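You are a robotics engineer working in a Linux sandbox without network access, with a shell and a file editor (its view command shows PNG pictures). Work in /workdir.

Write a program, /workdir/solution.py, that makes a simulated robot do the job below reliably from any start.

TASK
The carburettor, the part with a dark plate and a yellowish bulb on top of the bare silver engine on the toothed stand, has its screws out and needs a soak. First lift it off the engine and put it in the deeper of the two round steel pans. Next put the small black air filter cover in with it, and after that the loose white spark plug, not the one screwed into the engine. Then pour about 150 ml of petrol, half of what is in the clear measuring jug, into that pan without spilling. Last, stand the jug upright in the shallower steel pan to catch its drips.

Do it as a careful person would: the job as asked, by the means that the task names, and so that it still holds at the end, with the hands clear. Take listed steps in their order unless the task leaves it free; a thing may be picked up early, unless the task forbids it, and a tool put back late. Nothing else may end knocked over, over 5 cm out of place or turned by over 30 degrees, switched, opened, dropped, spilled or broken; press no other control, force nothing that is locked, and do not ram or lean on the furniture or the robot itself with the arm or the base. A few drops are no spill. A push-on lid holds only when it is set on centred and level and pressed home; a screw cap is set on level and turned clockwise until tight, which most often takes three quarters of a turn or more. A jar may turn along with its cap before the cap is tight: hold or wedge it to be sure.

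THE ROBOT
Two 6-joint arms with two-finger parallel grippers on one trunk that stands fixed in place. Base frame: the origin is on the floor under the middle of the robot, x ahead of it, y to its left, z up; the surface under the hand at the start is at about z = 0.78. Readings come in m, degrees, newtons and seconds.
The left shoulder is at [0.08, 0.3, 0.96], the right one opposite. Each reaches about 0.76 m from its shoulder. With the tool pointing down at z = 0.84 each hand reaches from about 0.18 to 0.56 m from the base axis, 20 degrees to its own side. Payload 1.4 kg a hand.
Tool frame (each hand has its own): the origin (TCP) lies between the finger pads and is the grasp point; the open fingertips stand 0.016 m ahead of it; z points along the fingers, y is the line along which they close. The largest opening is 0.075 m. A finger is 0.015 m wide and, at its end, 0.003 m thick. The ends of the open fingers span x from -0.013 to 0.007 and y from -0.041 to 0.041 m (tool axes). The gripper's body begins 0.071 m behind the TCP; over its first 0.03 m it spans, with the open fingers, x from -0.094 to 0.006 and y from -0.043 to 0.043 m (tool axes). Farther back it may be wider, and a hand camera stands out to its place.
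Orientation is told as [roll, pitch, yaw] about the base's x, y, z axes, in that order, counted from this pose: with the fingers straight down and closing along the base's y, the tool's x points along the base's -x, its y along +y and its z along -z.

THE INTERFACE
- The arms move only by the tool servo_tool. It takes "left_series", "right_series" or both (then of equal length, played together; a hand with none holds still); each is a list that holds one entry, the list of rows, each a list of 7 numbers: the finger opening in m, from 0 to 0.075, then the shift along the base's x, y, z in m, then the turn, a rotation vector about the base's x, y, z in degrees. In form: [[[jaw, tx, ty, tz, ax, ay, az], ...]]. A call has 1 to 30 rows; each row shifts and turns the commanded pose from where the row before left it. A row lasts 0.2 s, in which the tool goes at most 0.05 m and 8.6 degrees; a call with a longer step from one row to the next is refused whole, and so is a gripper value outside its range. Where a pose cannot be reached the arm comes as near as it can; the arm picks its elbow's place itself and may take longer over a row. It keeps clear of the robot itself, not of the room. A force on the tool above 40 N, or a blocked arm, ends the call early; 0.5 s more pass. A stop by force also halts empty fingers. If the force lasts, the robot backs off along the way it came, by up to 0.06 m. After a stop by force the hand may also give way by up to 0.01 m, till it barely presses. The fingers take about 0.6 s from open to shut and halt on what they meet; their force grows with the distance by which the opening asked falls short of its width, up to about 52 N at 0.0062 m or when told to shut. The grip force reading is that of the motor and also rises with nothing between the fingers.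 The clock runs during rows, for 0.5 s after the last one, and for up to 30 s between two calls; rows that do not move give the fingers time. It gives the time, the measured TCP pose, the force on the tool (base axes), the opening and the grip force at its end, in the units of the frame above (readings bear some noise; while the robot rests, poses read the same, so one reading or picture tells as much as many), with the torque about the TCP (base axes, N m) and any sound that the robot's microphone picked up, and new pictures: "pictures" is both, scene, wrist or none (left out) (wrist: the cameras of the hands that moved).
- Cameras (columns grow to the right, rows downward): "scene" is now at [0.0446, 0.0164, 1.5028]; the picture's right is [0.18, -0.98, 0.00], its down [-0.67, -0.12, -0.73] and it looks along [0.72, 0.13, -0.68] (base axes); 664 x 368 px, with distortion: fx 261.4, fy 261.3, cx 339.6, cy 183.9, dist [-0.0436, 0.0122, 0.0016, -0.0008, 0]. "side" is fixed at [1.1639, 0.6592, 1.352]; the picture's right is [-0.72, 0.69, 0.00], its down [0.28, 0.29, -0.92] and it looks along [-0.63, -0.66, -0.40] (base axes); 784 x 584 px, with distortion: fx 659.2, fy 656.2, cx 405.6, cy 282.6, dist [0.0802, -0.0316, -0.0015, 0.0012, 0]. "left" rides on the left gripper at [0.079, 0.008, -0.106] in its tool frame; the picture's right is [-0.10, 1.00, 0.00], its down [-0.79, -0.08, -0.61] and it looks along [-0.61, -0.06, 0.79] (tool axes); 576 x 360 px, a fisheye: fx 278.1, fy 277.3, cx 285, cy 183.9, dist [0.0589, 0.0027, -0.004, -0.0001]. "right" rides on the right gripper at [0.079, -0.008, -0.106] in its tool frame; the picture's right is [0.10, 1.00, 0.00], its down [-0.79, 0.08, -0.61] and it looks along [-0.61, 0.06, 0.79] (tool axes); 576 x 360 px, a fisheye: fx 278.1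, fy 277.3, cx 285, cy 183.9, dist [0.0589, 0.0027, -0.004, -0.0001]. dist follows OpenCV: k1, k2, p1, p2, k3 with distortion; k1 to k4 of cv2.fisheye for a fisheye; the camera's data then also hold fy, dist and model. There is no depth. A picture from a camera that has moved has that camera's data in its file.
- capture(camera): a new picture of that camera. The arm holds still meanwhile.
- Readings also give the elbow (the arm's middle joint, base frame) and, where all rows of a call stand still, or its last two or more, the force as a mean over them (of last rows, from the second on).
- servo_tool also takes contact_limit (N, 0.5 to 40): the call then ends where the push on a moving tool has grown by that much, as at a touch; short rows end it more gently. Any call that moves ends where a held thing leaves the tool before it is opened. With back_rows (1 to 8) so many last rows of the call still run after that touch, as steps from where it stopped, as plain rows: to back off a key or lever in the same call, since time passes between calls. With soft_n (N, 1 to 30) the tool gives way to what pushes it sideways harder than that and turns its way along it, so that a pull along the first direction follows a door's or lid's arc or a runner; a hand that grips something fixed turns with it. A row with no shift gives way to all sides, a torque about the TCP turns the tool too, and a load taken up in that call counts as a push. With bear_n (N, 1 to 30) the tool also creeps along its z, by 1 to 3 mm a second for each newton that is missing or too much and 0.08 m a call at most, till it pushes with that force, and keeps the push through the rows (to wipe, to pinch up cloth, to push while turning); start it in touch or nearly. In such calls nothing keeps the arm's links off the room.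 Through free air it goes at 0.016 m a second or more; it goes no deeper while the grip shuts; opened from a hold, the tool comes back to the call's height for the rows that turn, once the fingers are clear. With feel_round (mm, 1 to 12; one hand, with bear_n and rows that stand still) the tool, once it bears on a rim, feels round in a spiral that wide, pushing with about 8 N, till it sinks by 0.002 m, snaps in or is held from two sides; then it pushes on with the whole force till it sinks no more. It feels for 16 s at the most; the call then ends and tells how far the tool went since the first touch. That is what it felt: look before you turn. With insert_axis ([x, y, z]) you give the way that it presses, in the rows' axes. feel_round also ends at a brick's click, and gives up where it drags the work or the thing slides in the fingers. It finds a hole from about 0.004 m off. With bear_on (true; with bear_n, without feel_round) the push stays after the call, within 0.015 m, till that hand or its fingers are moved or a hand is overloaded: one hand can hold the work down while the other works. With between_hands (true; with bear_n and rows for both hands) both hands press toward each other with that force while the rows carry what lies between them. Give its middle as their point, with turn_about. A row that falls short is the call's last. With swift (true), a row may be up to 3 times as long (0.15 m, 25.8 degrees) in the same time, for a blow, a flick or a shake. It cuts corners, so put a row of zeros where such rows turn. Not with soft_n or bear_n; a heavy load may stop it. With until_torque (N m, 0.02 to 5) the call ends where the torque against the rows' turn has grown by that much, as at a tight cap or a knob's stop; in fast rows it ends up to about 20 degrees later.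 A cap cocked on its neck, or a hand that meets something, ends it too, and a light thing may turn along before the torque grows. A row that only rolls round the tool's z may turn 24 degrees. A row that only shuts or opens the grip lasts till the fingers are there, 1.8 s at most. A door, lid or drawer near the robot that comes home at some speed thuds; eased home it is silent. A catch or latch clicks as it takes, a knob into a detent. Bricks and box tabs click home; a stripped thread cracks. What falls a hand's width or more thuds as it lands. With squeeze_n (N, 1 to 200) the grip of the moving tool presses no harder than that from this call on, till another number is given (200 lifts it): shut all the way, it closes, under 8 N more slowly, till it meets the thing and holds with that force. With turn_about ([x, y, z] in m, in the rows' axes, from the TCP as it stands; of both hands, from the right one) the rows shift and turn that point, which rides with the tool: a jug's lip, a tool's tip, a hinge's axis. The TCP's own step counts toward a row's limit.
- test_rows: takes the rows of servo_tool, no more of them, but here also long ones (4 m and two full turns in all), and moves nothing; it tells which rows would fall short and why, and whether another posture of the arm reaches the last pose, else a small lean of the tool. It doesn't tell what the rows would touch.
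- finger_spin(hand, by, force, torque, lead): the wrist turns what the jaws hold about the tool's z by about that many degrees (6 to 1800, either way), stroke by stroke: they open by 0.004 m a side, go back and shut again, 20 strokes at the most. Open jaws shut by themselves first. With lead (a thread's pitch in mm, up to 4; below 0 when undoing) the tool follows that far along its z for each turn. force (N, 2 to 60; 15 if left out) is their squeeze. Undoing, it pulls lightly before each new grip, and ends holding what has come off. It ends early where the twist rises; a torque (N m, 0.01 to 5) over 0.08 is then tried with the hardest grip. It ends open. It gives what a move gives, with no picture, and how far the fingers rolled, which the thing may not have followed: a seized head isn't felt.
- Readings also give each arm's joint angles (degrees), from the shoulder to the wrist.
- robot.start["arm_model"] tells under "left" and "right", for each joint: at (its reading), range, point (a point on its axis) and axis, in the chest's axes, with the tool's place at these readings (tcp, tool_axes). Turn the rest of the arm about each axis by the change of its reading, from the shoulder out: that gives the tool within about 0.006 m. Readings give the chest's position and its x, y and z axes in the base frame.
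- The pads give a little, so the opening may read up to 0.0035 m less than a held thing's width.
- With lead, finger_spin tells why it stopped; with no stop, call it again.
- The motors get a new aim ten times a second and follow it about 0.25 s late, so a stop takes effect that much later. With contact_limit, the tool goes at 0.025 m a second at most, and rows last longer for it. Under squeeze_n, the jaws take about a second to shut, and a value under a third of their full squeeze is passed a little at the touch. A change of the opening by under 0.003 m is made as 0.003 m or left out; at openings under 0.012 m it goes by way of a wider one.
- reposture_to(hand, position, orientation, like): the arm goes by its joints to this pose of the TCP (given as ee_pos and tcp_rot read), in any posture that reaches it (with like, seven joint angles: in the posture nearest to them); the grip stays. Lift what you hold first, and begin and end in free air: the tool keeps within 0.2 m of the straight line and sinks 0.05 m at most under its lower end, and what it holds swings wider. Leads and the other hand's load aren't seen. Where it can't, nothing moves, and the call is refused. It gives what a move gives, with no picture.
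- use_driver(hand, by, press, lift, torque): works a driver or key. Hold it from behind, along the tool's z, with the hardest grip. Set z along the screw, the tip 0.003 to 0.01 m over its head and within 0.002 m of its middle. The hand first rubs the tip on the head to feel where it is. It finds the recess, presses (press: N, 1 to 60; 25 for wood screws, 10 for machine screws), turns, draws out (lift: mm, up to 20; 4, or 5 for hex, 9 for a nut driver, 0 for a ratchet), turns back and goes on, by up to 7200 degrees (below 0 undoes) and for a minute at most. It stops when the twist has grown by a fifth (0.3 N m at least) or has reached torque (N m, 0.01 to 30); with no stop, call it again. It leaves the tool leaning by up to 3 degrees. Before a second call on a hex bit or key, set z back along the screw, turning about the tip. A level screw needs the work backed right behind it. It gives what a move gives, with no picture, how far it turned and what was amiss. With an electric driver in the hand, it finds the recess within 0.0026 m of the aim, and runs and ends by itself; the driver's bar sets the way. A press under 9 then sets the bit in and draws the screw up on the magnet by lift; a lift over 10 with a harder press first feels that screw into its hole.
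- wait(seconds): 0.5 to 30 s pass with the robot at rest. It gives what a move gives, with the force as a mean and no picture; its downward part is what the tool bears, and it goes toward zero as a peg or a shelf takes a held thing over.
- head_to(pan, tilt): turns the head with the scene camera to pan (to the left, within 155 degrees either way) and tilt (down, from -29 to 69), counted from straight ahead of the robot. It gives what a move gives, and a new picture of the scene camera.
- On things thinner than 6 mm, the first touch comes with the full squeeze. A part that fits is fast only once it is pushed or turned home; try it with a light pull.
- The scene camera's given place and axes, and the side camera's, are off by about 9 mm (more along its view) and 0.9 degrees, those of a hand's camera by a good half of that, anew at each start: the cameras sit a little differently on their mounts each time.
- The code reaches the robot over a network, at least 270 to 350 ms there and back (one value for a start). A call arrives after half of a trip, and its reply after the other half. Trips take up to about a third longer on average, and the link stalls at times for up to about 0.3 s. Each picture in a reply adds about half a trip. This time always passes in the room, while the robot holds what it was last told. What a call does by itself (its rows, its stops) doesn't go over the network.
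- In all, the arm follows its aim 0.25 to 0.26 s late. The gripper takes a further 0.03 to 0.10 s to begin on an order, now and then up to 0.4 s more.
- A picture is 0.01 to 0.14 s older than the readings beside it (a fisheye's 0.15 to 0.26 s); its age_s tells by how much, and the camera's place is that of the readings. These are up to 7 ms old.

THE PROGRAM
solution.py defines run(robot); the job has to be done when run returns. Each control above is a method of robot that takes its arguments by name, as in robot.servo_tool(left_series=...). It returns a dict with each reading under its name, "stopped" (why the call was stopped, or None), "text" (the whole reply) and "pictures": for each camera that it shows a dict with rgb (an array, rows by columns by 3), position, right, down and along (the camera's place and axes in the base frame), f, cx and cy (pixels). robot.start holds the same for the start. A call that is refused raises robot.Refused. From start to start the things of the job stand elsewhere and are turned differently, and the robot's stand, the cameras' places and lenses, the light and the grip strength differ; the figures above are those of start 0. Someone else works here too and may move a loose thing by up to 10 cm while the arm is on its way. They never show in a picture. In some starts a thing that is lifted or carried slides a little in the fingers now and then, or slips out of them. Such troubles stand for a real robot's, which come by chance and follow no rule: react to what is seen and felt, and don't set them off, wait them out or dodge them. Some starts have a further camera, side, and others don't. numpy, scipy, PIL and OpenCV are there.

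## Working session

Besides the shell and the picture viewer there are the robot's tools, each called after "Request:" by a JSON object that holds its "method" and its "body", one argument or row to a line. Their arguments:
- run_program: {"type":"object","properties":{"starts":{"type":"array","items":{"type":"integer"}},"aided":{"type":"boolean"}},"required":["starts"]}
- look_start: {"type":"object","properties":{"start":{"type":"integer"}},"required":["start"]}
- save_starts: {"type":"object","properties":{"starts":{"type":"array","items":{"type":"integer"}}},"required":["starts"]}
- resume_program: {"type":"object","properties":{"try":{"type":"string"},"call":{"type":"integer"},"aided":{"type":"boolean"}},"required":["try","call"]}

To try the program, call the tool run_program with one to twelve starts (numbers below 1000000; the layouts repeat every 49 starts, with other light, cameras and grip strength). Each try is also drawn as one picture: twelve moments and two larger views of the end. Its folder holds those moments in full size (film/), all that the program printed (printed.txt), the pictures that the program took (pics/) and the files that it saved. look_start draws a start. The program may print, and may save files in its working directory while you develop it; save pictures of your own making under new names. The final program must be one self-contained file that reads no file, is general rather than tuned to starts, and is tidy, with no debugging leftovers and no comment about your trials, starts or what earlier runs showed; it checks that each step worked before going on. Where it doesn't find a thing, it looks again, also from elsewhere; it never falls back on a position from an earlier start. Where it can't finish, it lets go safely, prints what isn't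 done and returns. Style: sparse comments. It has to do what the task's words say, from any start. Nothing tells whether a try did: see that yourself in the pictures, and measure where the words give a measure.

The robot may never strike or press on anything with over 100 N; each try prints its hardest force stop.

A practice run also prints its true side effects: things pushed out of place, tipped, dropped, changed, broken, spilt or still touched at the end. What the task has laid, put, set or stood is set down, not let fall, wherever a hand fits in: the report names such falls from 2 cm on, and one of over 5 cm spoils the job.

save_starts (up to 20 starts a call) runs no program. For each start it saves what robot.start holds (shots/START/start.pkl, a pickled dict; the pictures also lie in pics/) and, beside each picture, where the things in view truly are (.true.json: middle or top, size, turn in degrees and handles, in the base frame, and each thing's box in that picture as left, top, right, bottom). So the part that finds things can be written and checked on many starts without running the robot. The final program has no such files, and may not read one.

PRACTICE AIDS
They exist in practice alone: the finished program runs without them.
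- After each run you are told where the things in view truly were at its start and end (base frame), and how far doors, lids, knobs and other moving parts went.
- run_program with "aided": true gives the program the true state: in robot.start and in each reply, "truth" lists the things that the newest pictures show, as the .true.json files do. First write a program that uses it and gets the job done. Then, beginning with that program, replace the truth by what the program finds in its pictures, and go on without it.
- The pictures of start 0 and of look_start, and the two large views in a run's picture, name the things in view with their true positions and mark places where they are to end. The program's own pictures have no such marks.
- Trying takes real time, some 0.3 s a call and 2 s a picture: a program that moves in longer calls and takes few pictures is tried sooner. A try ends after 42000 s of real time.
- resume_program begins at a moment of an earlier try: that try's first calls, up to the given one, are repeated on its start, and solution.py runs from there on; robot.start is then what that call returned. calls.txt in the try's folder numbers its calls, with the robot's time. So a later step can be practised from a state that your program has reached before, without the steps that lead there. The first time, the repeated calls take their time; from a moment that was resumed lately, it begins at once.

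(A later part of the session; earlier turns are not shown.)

View /workdir/v/a.png

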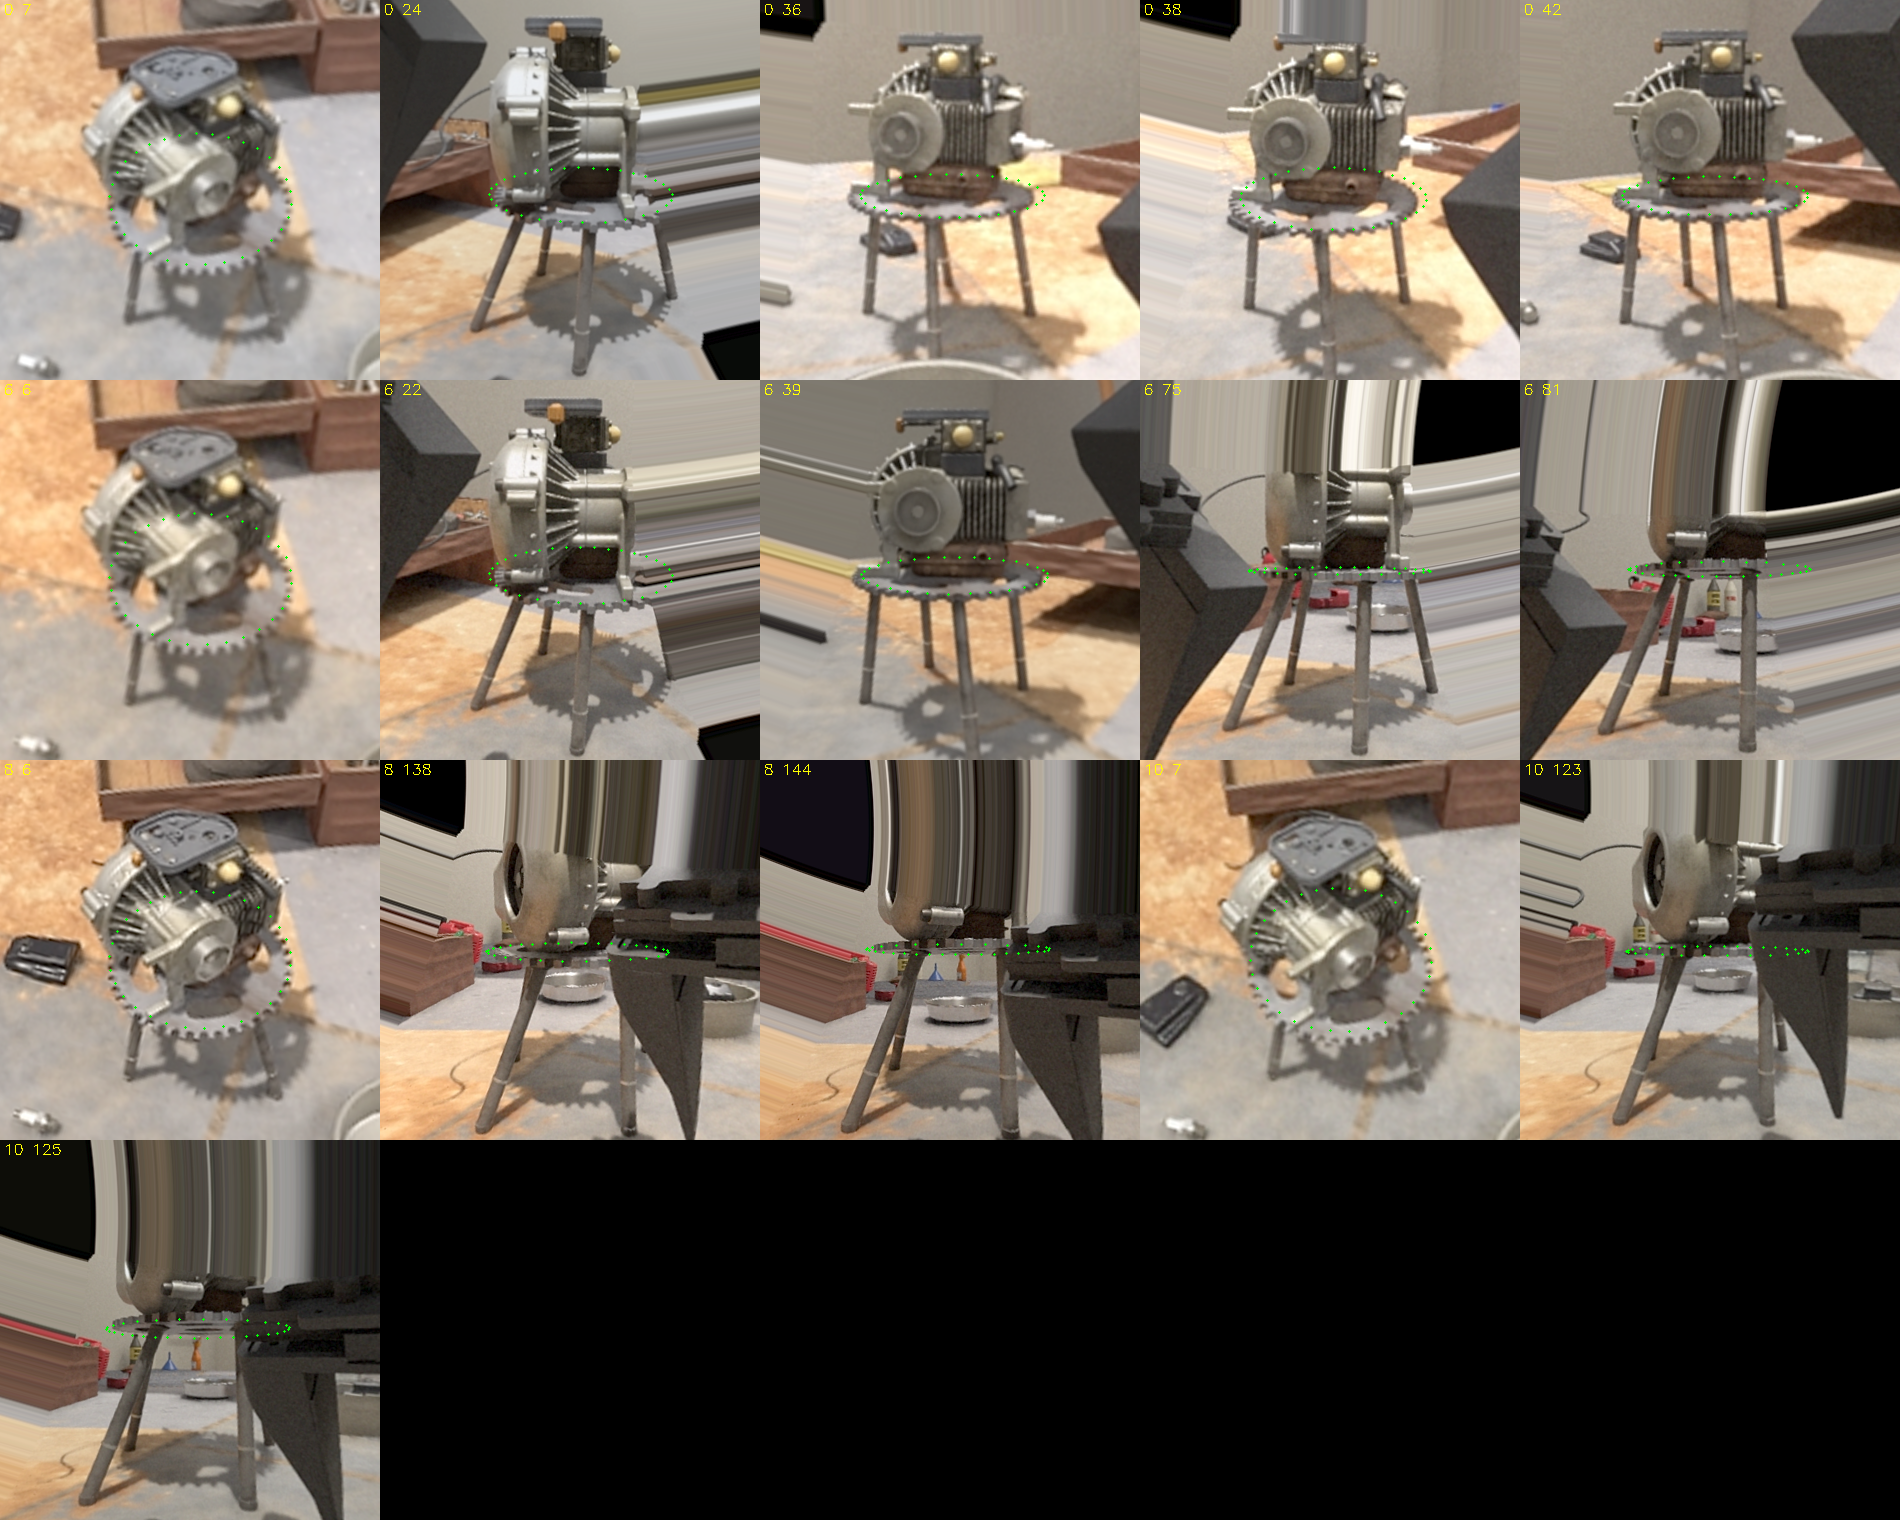

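```bash
cd /workdir; ls; ls src exp tools runs 2>/dev/null | head -150; wc -l src/* exp/*
```

```text
exp
map.pkl
mode.txt
pics
prep.pkl
runs
shots
solution.py
src
start0
tools
v
exp:
base.py
common.py
e1.py
e2.py
e3.py
e4.py
e5.py
e6.py
e7.py
e8.py
wrap.py

runs:
003_start0
004_start0
004_start27
005_start0
006_start1
006_start30
006_start9
007_start30
008_start30
009_start9
010_start1
010_start2
010_start3
011_start2
012_start2
013_start3
013_start4
013_start5
013_start6
013_start7
013_start8
014_start2
015_start2
016_start0
016_start10
016_start11
016_start12
016_start13
016_start14
016_start15
016_start16
016_start18
016_start30
016_start6
016_start8

src:
a_geom.py
b_calib.py
c_arm.py
d_plan.py
e_fit.py
f_things.py

tools:
build.py
data.py
dev.py
f1.py
f2.py
fake.py
fitmodel.py
g1.py
g2.py
h1.py
hd.py
hv.py
inh.py
lay.py
learn.py
logio.py
ls.py
mkexp.sh
mkmap.py
mont.py
p1.py
p2.py
p3.py
p4.py
p5.py
p6.py
par.sh
prep.py
s1.py
s2.py
s3.py
s4.py
s5.py
s6.py
shapes.py
tball.py
tcal.py
tik.py
tips.py
tips2.py
tops.py
wet.py
wristcal.py
   234 src/a_geom.py
   260 src/b_calib.py
   120 src/c_arm.py
   165 src/d_plan.py
   232 src/e_fit.py
    58 src/f_things.py
    54 exp/base.py
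    55 exp/common.py
    41 exp/e1.py
    23 exp/e2.py
    40 exp/e3.py
    33 exp/e4.py
   129 exp/e5.py
   172 exp/e6.py
    18 exp/e7.py
   175 exp/e8.py
    24 exp/wrap.py
  1833 total
```

```bash
cd /workdir; cat src/a_geom.py src/b_calib.py
```

```text
import math
import time

import cv2
import numpy as np
from scipy import ndimage, optimize
from scipy.sparse import csgraph
from scipy.spatial import ConvexHull
from scipy.spatial.transform import Rotation

UP = np.array([0.0, 0.0, 1.0])
DOWN_POSE = np.diag([-1.0, 1.0, -1.0])


def unit(v):
    v = np.asarray(v, float)
    return v / max(np.linalg.norm(v), 1e-12)


def rot(vec):
    return cv2.Rodrigues(np.asarray(vec, float).reshape(3, 1))[0]


def rotvec(R):
    return Rotation.from_matrix(R).as_rotvec()


def rot_z(deg):
    return rot(UP * math.radians(deg))


def heading(deg):
    return np.array([math.cos(math.radians(deg)), math.sin(math.radians(deg)), 0.0])


def bearing(v):
    return math.degrees(math.atan2(v[1], v[0]))


def wrap(deg, period=360.0):
    return (deg + period / 2) % period - period / 2


def pose(R=np.eye(3), p=(0, 0, 0)):
    T = np.eye(4)
    T[:3, :3], T[:3, 3] = R, p
    return T


def inv(T):
    return pose(T[:3, :3].T, -T[:3, :3].T @ T[:3, 3])


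def apply(T, pts):
    return np.asarray(pts, float) @ T[:3, :3].T + T[:3, 3]


def shifted(T, d):
    return pose(T[:3, :3], T[:3, 3] + d)


def blend(A, B, s):
    return pose(rot(s * rotvec(B[:3, :3] @ A[:3, :3].T)) @ A[:3, :3], A[:3, 3] + s * (B[:3, 3] - A[:3, 3]))


def gap(A, B):
    """Distance (m) and angle (degrees) between two poses."""
    return (float(np.linalg.norm(A[:3, 3] - B[:3, 3])),
            math.degrees(np.linalg.norm(rotvec(B[:3, :3] @ A[:3, :3].T))))


def line(A, B, step=0.012, turn=3.0):
    far, angle = gap(A, B)
    n = max(1, math.ceil(max(far / step, angle / turn)))
    return np.array([blend(A, B, (i + 1) / n) for i in range(n)])


def tool_axes(azimuth, lean=0.0, roll=0.0):
    """Fingers lean from straight down towards the azimuth, then roll about themselves."""
    return rot_z(azimuth) @ rot([0, -math.radians(lean), 0]) @ DOWN_POSE @ rot_z(roll)


def turns(axis, angles):
    """Rotations about one axis by an array of angles."""
    x, y, z = axis
    K = np.array([[0, -z, y], [z, 0, -x], [-y, x, 0]])
    angles = np.asarray(angles)[..., None, None]
    return np.eye(3) + np.sin(angles) * K + (1 - np.cos(angles)) * (K @ K)


def angle_about(axis, a, b):
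    return np.arctan2(np.cross(a, b) @ axis, b @ a - (a @ axis) * (b @ axis))


class Kinematics:
    """One arm's chain, from the model that the robot reports. Takes single values or arrays of them."""

    JOINTS = [0, 1, 3, 4, 5, 6]

    def __init__(self, model, chest):
        j = self.JOINTS
        self.at = np.radians(model["at"])[j]
        self.low, self.high = np.radians(model["range"])[j].T
        self.points = apply(chest, np.array(model["point"])[j])
        self.axes = np.array([unit(a) for a in np.array(model["axis"])[j] @ chest[:3, :3].T])
        axes = Rotation.from_matrix(np.array(model["tool_axes"]).T).as_matrix()
        self.home = chest @ pose(axes, model["tcp"])
        wrist = self.points[4] + self.axes[4] * ((self.points[5] - self.points[4]) @ self.axes[4])
        self.points[4] = wrist
        self.wrist = apply(inv(self.home), wrist)
        self.out = np.cross(self.axes[1], UP)
        links = np.diff(self.points[1:5], axis=0)
        self.lengths = np.hypot(links @ self.out, links[:, 2])
        self.slopes = np.arctan2(links @ self.out, links[:, 2])

    def frames(self, q):
        """The tool's pose, and each joint's place and the turn of the link after it."""
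        q = np.asarray(q, float)
        R, t = np.eye(3), np.zeros(q.shape[:-1] + (3,))
        points, links = [], []
        for i in range(6):
            points.append(R @ self.points[i] + t)
            R = R @ turns(self.axes[i], q[..., i] - self.at[i])
            links.append(R)
            t = points[i] - R @ self.points[i]
        T = np.zeros(q.shape[:-1] + (4, 4))
        T[..., :3, :3], T[..., :3, 3], T[..., 3, 3] = R @ self.home[:3, :3], R @ self.home[:3, 3] + t, 1
        return T, points, links

    def forward(self, q):
        return self.frames(q)[0]

    def solve(self, T):
        """Joint angles with the elbow up; NaN where the arm is too short."""
        R = T[..., :3, :3]
        wrist = R @ self.wrist + T[..., :3, 3] - self.points[0]
        swing = angle_about(self.axes[0], self.out, wrist)
        back = turns(self.axes[0], -swing)
        wrist = (back @ wrist[..., None])[..., 0] + self.points[0] - self.points[1]
        R = back @ R
        hand = np.arctan2(R[..., 2] @ self.out, R[..., 2, 2]) % (2 * np.pi)
        a, b, c = self.lengths
        r, z = wrist @ self.out - c * np.sin(hand), wrist[..., 2] - c * np.cos(hand)
        with np.errstate(invalid="ignore"):
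            bend = np.arccos((r * r + z * z - a * a - b * b) / (2 * a * b))
        upper = np.arctan2(r, z) - np.arctan2(b * np.sin(bend), a + b * np.cos(bend))
        pitch = np.stack([upper, upper + bend, hand], -1) - self.slopes % (2 * np.pi)
        pitch[..., 0] = (pitch[..., 0] + np.pi) % (2 * np.pi) - np.pi
        R = turns(self.axes[1], -pitch[..., 2]) @ R
        yaw = angle_about(self.axes[4], self.home[:3, 2], R[..., 2])
        roll = angle_about(self.axes[5], self.home[:3, 0], (turns(self.axes[4], -yaw) @ R)[..., 0])
        return self.at + np.stack([swing, pitch[..., 0], pitch[..., 1] - pitch[..., 0],
                                   pitch[..., 2] - pitch[..., 1], yaw, roll], -1)

    def room(self, q):
        """Degrees left to the nearest joint limit, the stretched elbow counting as one."""
        bend = q[..., 2] - self.at[2] + self.slopes[1] - self.slopes[0]
        left = np.minimum(np.minimum(q - self.low, self.high - q).min(-1), bend - math.radians(14))
        return np.degrees(np.nan_to_num(left, nan=-1.0))


class View:
    """A picture with its camera; pose maps camera axes (right, down, along) to the base frame."""

    def __init__(self, picture):
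        self.rgb = np.asarray(picture["rgb"], np.uint8)
        self.h, self.w = self.rgb.shape[:2]
        axes = np.array([picture["right"], picture["down"], picture["along"]]).T
        self.pose = pose(Rotation.from_matrix(axes).as_matrix(), picture["position"])
        self.told = self.pose.copy()
        self.f = np.array([picture["f"], picture.get("fy", picture["f"])])
        self.c = np.array([picture["cx"], picture["cy"]])
        self.dist = np.r_[np.asarray(picture.get("dist", []), float), np.zeros(5)][:5]
        self.fisheye = picture.get("model") == "fisheye"

    @property
    def eye(self):
        return self.pose[:3, 3]

    def _bend(self, x, y):
        k1, k2, p1, p2, k3 = self.dist
        r2 = np.minimum(x * x + y * y, 4.0)
        g = 1 + r2 * (k1 + r2 * (k2 + r2 * k3))
        return x * g + 2 * p1 * x * y + p2 * (r2 + 2 * x * x), y * g + p1 * (r2 + 2 * y * y) + 2 * p2 * x * y

    def _swell(self, a):
        k, a2 = self.dist, a * a
        return 1 + a2 * (k[0] + a2 * (k[1] + a2 * (k[2] + a2 * k[3])))

    def pixels(self, local):
        x, y, z = local[..., 0], local[..., 1], local[..., 2]
        if self.fisheye:
            r = np.maximum(np.hypot(x, y), 1e-9)
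            a = np.minimum(np.arctan2(r, z), 1.6)
            s = a * self._swell(a) / r
            x, y = x * s, y * s
        else:
            z = np.maximum(z, 1e-4)
            x, y = self._bend(x / z, y / z)
        return np.stack([x, y], -1) * self.f + self.c

    def project(self, pts, T=None):
        T = self.pose if T is None else T
        return self.pixels((np.asarray(pts, float) - T[:3, 3]) @ T[:3, :3])

    def local_rays(self, px):
        d = (np.asarray(px, float) - self.c) / self.f
        u, v = d[..., 0], d[..., 1]
        if self.fisheye:
            r = np.maximum(np.hypot(u, v), 1e-9)
            a = r
            for _ in range(8):
                a = r / self._swell(a)
            return np.stack([u * np.sin(a) / r, v * np.sin(a) / r, np.cos(a)], -1)
        x, y = u, v
        for _ in range(10):
            bx, by = self._bend(x, y)
            x, y = x + u - bx, y + v - by
        rays = np.stack([x, y, np.ones_like(x)], -1)
        return rays / np.linalg.norm(rays, axis=-1, keepdims=True)

    def rays(self, px):
        return self.local_rays(px) @ self.pose[:3, :3].T

    def at_height(self, px, z):
        d = self.rays(px)
        return self.eye + d * ((z - self.eye[2]) / np.minimum(d[..., 2], -1e-3))[..., None]

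    def clear(self):
        return np.ones((self.h, self.w), np.uint8)

    def inside(self, px, margin=2):
        return ((px[..., 0] > margin) & (px[..., 0] < self.w - 1 - margin)
                & (px[..., 1] > margin) & (px[..., 1] < self.h - 1 - margin))
from a_geom import *
BENCH = 0.78
JAW = 0.075
SIDES = ("left", "right")
TIP_APEX = np.array([[0.0062, -0.0390, 0.016], [0.0062, 0.0390, 0.016]])


def twist(x):
    return pose(rot(x[:3]), x[3:6])


def sample(image, px, mode=cv2.INTER_LINEAR):
    px = np.asarray(px, np.float32)
    flat = px if px.ndim == 3 else px.reshape(1, -1, 2)
    out = cv2.remap(image, flat[..., 0], flat[..., 1], mode, borderMode=cv2.BORDER_REPLICATE)
    return out.reshape(px.shape[:-1] + image.shape[2:])


def texture(image, valid, fine=1.0, coarse=5.0):
    """Band-passed brightness and warmth, of equal contrast in light and shade."""
    log = np.log(image.astype(np.float32) + 12)
    w = valid.astype(np.float32)
    both = np.dstack([log.mean(2), 1.5 * (log[..., 0] - log[..., 2])]) * w[..., None]

    def blur(s):
        return cv2.GaussianBlur(both, (0, 0), s) / np.maximum(cv2.GaussianBlur(w, (0, 0), s), 1e-3)[..., None]

    band = (blur(fine) - blur(coarse)) * w[..., None]
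    return band / (np.sqrt(cv2.GaussianBlur((band ** 2).sum(2), (0, 0), coarse)) + 0.01)[..., None]


def peak_offset(a, b, c):
    return (a - c) / min(2 * (a + c - 2 * b), -1e-9)


def finger_outline(opening):
    """Points of the two fingers and of the gripper's body, in tool axes."""
    parts = []
    for s in (-1, 1):
        y = opening / 2
        parts.append([[x, s * (y + dy), z] for x, dy, z in (
            (0.007, 0, 0.016), (-0.002, 0, 0.016), (0.007, 0.003, 0.016), (-0.013, 0, 0.0), (0.007, 0.008, -0.012),
            (-0.050, 0, -0.055), (0.007, 0, -0.062), (0.007, 0.024, -0.043), (0.007, 0.027, -0.068),
            (-0.050, 0.027, -0.068), (0.007, 0.0, -0.080))])
    parts.append([[x, y, z] for x in (-0.094, 0.007) for y in (-0.043, 0, 0.043) for z in (-0.062, -0.10)])
    return [np.array(p) for p in parts]


class Shot(View):
    """A hand camera's picture with the readings it was taken at."""

    def __init__(self, picture, side, q, read, opening):
        super().__init__(picture)
        self.side, self.q, self.read, self.opening = side, q, read, opening
        self.own = np.zeros(6)
        self.links = None
        self.hidden = []
        self.tool = read

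    def clear(self, grow=4):
        """Mask of the pixels that the gripper, and what it holds, leave free."""
        mask = np.ones((self.h, self.w), np.uint8)
        for part in finger_outline(self.opening) + self.hidden:
            a, b = np.triu_indices(len(part), 1)
            px = self.project(apply(self.tool, np.vstack([part, (part[a] + part[b]) / 2])))
            cv2.fillConvexPoly(mask, cv2.convexHull(np.round(px).astype(np.int32)), 0)
        cols, rows = np.meshgrid(np.arange(self.w), np.arange(self.h))
        mask[np.hypot(cols - self.c[0], rows - self.c[1]) > 1.14 * self.f[0]] = 0
        return cv2.erode(mask, np.ones((2 * grow + 1,) * 2, np.uint8))


class Calibration:
    """Finds where the cameras and fingers truly are, by matching the bench's grain between the cameras."""

    HEAD_SIGMA = np.r_[np.radians([0.5] * 3), 0.006, 0.006, 0.010]
    # joint zeros, arm foot, camera mount, give of the joints under load
    ARM_SIGMA = np.r_[np.radians([0.3, 0.4, 0.4, 3.0, 2.5, 2.0]), 0.03, 0.03, 0.03,
                      np.radians([0.7] * 3), 0.004, 0.004, 0.005, np.radians([0.4, 0.3, 0.4])]
    OWN_SIGMA = np.r_[np.radians([0.2] * 3), [0.0007] * 3]

    def __init__(self, chains, overview):
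        self.chains, self.overview = chains, overview
        self.head = np.zeros(6)
        self.arm = {s: np.zeros(len(self.ARM_SIGMA)) for s in SIDES}
        self.shots = {s: [] for s in SIDES}
        self.mount, self.tips, self.maps = {}, {}, {}

    def slip(self, side, q, x):
        """How far each joint truly stands from its reading."""
        chain = self.chains[side]
        T, points, links = chain.frames(q)
        out = links[0] @ chain.out
        slip = np.zeros(np.shape(q)) + x[:6]
        for k, arm in enumerate((0.4, 0.3, 0.2)):
            slip[..., k + 1] += x[15 + k] * ((T[..., :3, 3] - points[k + 1]) * out).sum(-1) / arm
        return slip

    def true_frames(self, side, q, x=None):
        x = self.arm[side] if x is None else x
        T, points, links = self.chains[side].frames(q + self.slip(side, q, x))
        T[..., :3, 3] += x[6:9]
        return T, [p + x[6:9] for p in points], links

    def true_tool(self, side, q, x=None):
        return self.true_frames(side, q, x)[0]

    def tool_at(self, side, q, read):
        return self.true_tool(side, q) @ inv(self.chains[side].forward(q)) @ read

    def joints_for(self, side, T):
        """Joint readings at which the tool truly stands at T."""
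        T, x = np.array(T), self.arm[side]
        T[..., :3, 3] -= x[6:9]
        q = self.chains[side].solve(T)
        return q - self.slip(side, q - x[:6], x)

    def place(self, view):
        if isinstance(view, Shot):
            self.mount.setdefault(view.side, inv(view.read) @ view.told)
            view.tool = self.tool_at(view.side, view.q, view.read) @ twist(view.own)
            view.pose = view.tool @ self.mount[view.side] @ twist(self.arm[view.side][9:15])
        else:
            view.pose = view.told @ twist(self.head)
        return view

    def bench_map(self, cell):
        if cell not in self.maps:
            xs, ys = np.arange(0.15, 1.2, cell), np.arange(-1.0, 1.0, cell)
            grid = np.dstack(np.meshgrid(xs, ys, indexing="ij") + (np.full((len(xs), len(ys)), BENCH),))
            px = self.place(self.overview).project(grid)
            valid = self.overview.inside(px)
            self.maps[cell] = grid, px, valid, texture(sample(self.overview.rgb, px, cv2.INTER_CUBIC), valid)
        return self.maps[cell]

    def link(self, shot, cell, reach, half=12):
        """Pairs spots of the bench in a hand's picture with the head camera's rays to them."""
        grid, head_px, known, chart = self.bench_map(cell)
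        self.place(shot)
        i0, j0 = np.maximum((shot.eye[:2] - 0.55 - grid[0, 0, :2]) / cell, 0).astype(int)
        box = np.s_[i0:i0 + int(1.1 / cell), j0:j0 + int(1.1 / cell)]
        grid, head_px, known, chart = grid[box], head_px[box], known[box], chart[box]
        px = shot.project(grid)
        away = np.linalg.norm(grid - shot.eye, axis=-1)
        valid = (shot.inside(px) & (away < min(0.65, 4 * (shot.eye[2] - BENCH)))
                 & (sample(shot.clear(10), px, cv2.INTER_NEAREST) > 0))
        seen = texture(sample(cv2.GaussianBlur(shot.rgb, (0, 0), 0.7), px), valid)
        whole = cv2.blur((valid & known).astype(np.float32), (2 * half + 1,) * 2) > 0.9
        r = int(reach / cell)
        m = half + r
        here, there = [], []
        for i in range(m, valid.shape[0] - m, half - 2):
            for j in range(m, valid.shape[1] - m, half - 2):
                if not whole[i, j]:
                    continue
                fit = cv2.matchTemplate(chart[i - m:i + m + 1, j - m:j + m + 1],
                                        seen[i - half:i + half + 1, j - half:j + half + 1], cv2.TM_CCORR_NORMED)
                _, best, _, (b, a) = cv2.minMaxLoc(fit)
                if best > 0.5 and 0 < a < 2 * r and 0 < b < 2 * r:
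                    here.append(px[i, j])
                    there.append([j + b - r + peak_offset(*fit[a, b - 1:b + 2]),
                                  i + a - r + peak_offset(*fit[a - 1:a + 2, b])])
        shot.links = None
        if len(here) >= 12:
            keep = np.unique(np.linspace(0, len(here) - 1, 160).astype(int))
            where = np.array(there)[keep, ::-1].T
            there = np.stack([ndimage.map_coordinates(head_px[..., k], where, order=1) for k in (0, 1)], -1)
            shot.links = self.overview.local_rays(there), np.array(here)[keep]

    def misfit(self, shot, camera, head):
        rays, px = shot.links
        rays = rays @ head[:3, :3].T
        spots = head[:3, 3] + rays * ((BENCH - head[2, 3]) / rays[:, 2:])
        return shot.project(spots, camera) - px

    def find_tips(self, side):
        shots = [s for s in self.shots[side] if s.opening > JAW - 0.001]
        grey = np.median([s.rgb.mean(2) for s in shots], 0).astype(np.float32)
        found = []
        for x, y in shots[0].project(TIP_APEX, self.mount[side]).astype(int):
            patch = cv2.resize(grey[y - 30:y + 42, x - 36:x + 36], None, fx=4, fy=4, interpolation=cv2.INTER_CUBIC)
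            dark = np.percentile(patch[-40:], 15)
            light = np.median(patch[:120])
            for _ in range(2):
                labels = ndimage.label(ndimage.binary_opening(patch < (dark + light) / 2, np.ones((5, 5))))[0]
                rows, cols = np.nonzero(labels == np.bincount(labels[-8][labels[-8] > 0], minlength=2).argmax())
                if len(rows) < 500 or rows.min() < 24:
                    return
                top = rows.min()
                col = cols[rows < top + 6].mean()
                light = np.median(patch[top - 22:top - 10, max(int(col) - 16, 0):int(col) + 16])
            found.append([x - 36 + (col + 0.5) / 4 - 0.5, y - 30 + top / 4 - 0.5])
        self.tips[side] = np.array(found)

    def adjust(self, sides, scales, free_head=True):
        shots = {s: [v for v in self.shots[s] if v.links is not None] for s in sides}
        slack = {v: inv(self.chains[s].forward(v.q)) @ v.read for s in sides for v in shots[s]}
        n = len(self.ARM_SIGMA)

        def residuals(z, scale):
            head = self.overview.told @ twist(z[:6] * self.HEAD_SIGMA if free_head else self.head)
            out = [z]
            for k, s in enumerate(sides):
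                x = z[6 + k * n:6 + (k + 1) * n] * self.ARM_SIGMA
                mount = self.mount[s] @ twist(x[9:15])
                chain = self.chains[s]
                out.append((self.true_tool(s, chain.at, x) - chain.home)[:3, 3] / 0.002)
                for v in shots[s]:
                    e = self.misfit(v, self.true_tool(s, v.q, x) @ slack[v] @ mount, head)
                    e2 = (e ** 2).sum(1, keepdims=True) / scale ** 2 + 1e-9
                    out.append((e * np.sqrt(np.log1p(e2) / e2)).ravel() * 0.4 / max(1.0, scale / 2))
                if s in self.tips:
                    out.append((self.shots[s][0].project(TIP_APEX, mount) - self.tips[s]).ravel() / 0.4)
            return np.concatenate(out)

        z = np.concatenate([self.head / self.HEAD_SIGMA] + [self.arm[s] / self.ARM_SIGMA for s in sides])
        for scale in scales:
            z = optimize.least_squares(residuals, z, args=(scale,), method="lm", max_nfev=8 * len(z), ftol=1e-4).x
        if free_head:
            self.head = z[:6] * self.HEAD_SIGMA
            self.maps = {}
        for k, s in enumerate(sides):
            self.arm[s] = z[6 + k * n:6 + (k + 1) * n] * self.ARM_SIGMA

    def refine(self, shot, give=1.0):
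        """Adds what the arm's model leaves over for one picture. Gives the number of spots that agree."""
        shot.own = np.zeros(6)
        self.place(shot)
        if shot.links is None:
            return 0
        tool, mount, head = shot.tool, inv(shot.tool) @ shot.pose, self.place(self.overview).pose

        def residuals(z, scale):
            e = self.misfit(shot, tool @ twist(z * self.OWN_SIGMA * give) @ mount, head)
            e2 = (e ** 2).sum(1, keepdims=True) / scale ** 2 + 1e-9
            return np.r_[z, (e * np.sqrt(np.log1p(e2) / e2)).ravel() * 0.7]

        z = np.zeros(6)
        for scale in (3.0, 1.0):
            z = optimize.least_squares(residuals, z, args=(scale,), method="lm").x
        shot.own = z * self.OWN_SIGMA * give
        good = int((np.linalg.norm(self.misfit(shot, self.place(shot).pose, head), axis=1) < 1.2).sum())
        if good < 15:
            shot.own = np.zeros(6)
            self.place(shot)
        return good

    def solve(self):
        """Fits both arms and the head to the pictures so far. Gives each arm's count of well matched pictures."""
        for side in SIDES:
            for shot in self.shots[side]:
                shot.own = np.zeros(6)
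                self.link(shot, 0.004, 0.07, half=10)
            self.find_tips(side)
            self.adjust([side], (25, 10, 4), free_head=False)
        for cell, reach, scales in ((0.003, 0.024, (4, 2)), (0.002, 0.010, (1.5,))):
            for side in SIDES:
                for shot in self.shots[side]:
                    self.link(shot, cell, reach)
            self.adjust(SIDES, scales)
        return {side: sum(self.refine(shot) > 40 for shot in self.shots[side]) for side in SIDES}
```

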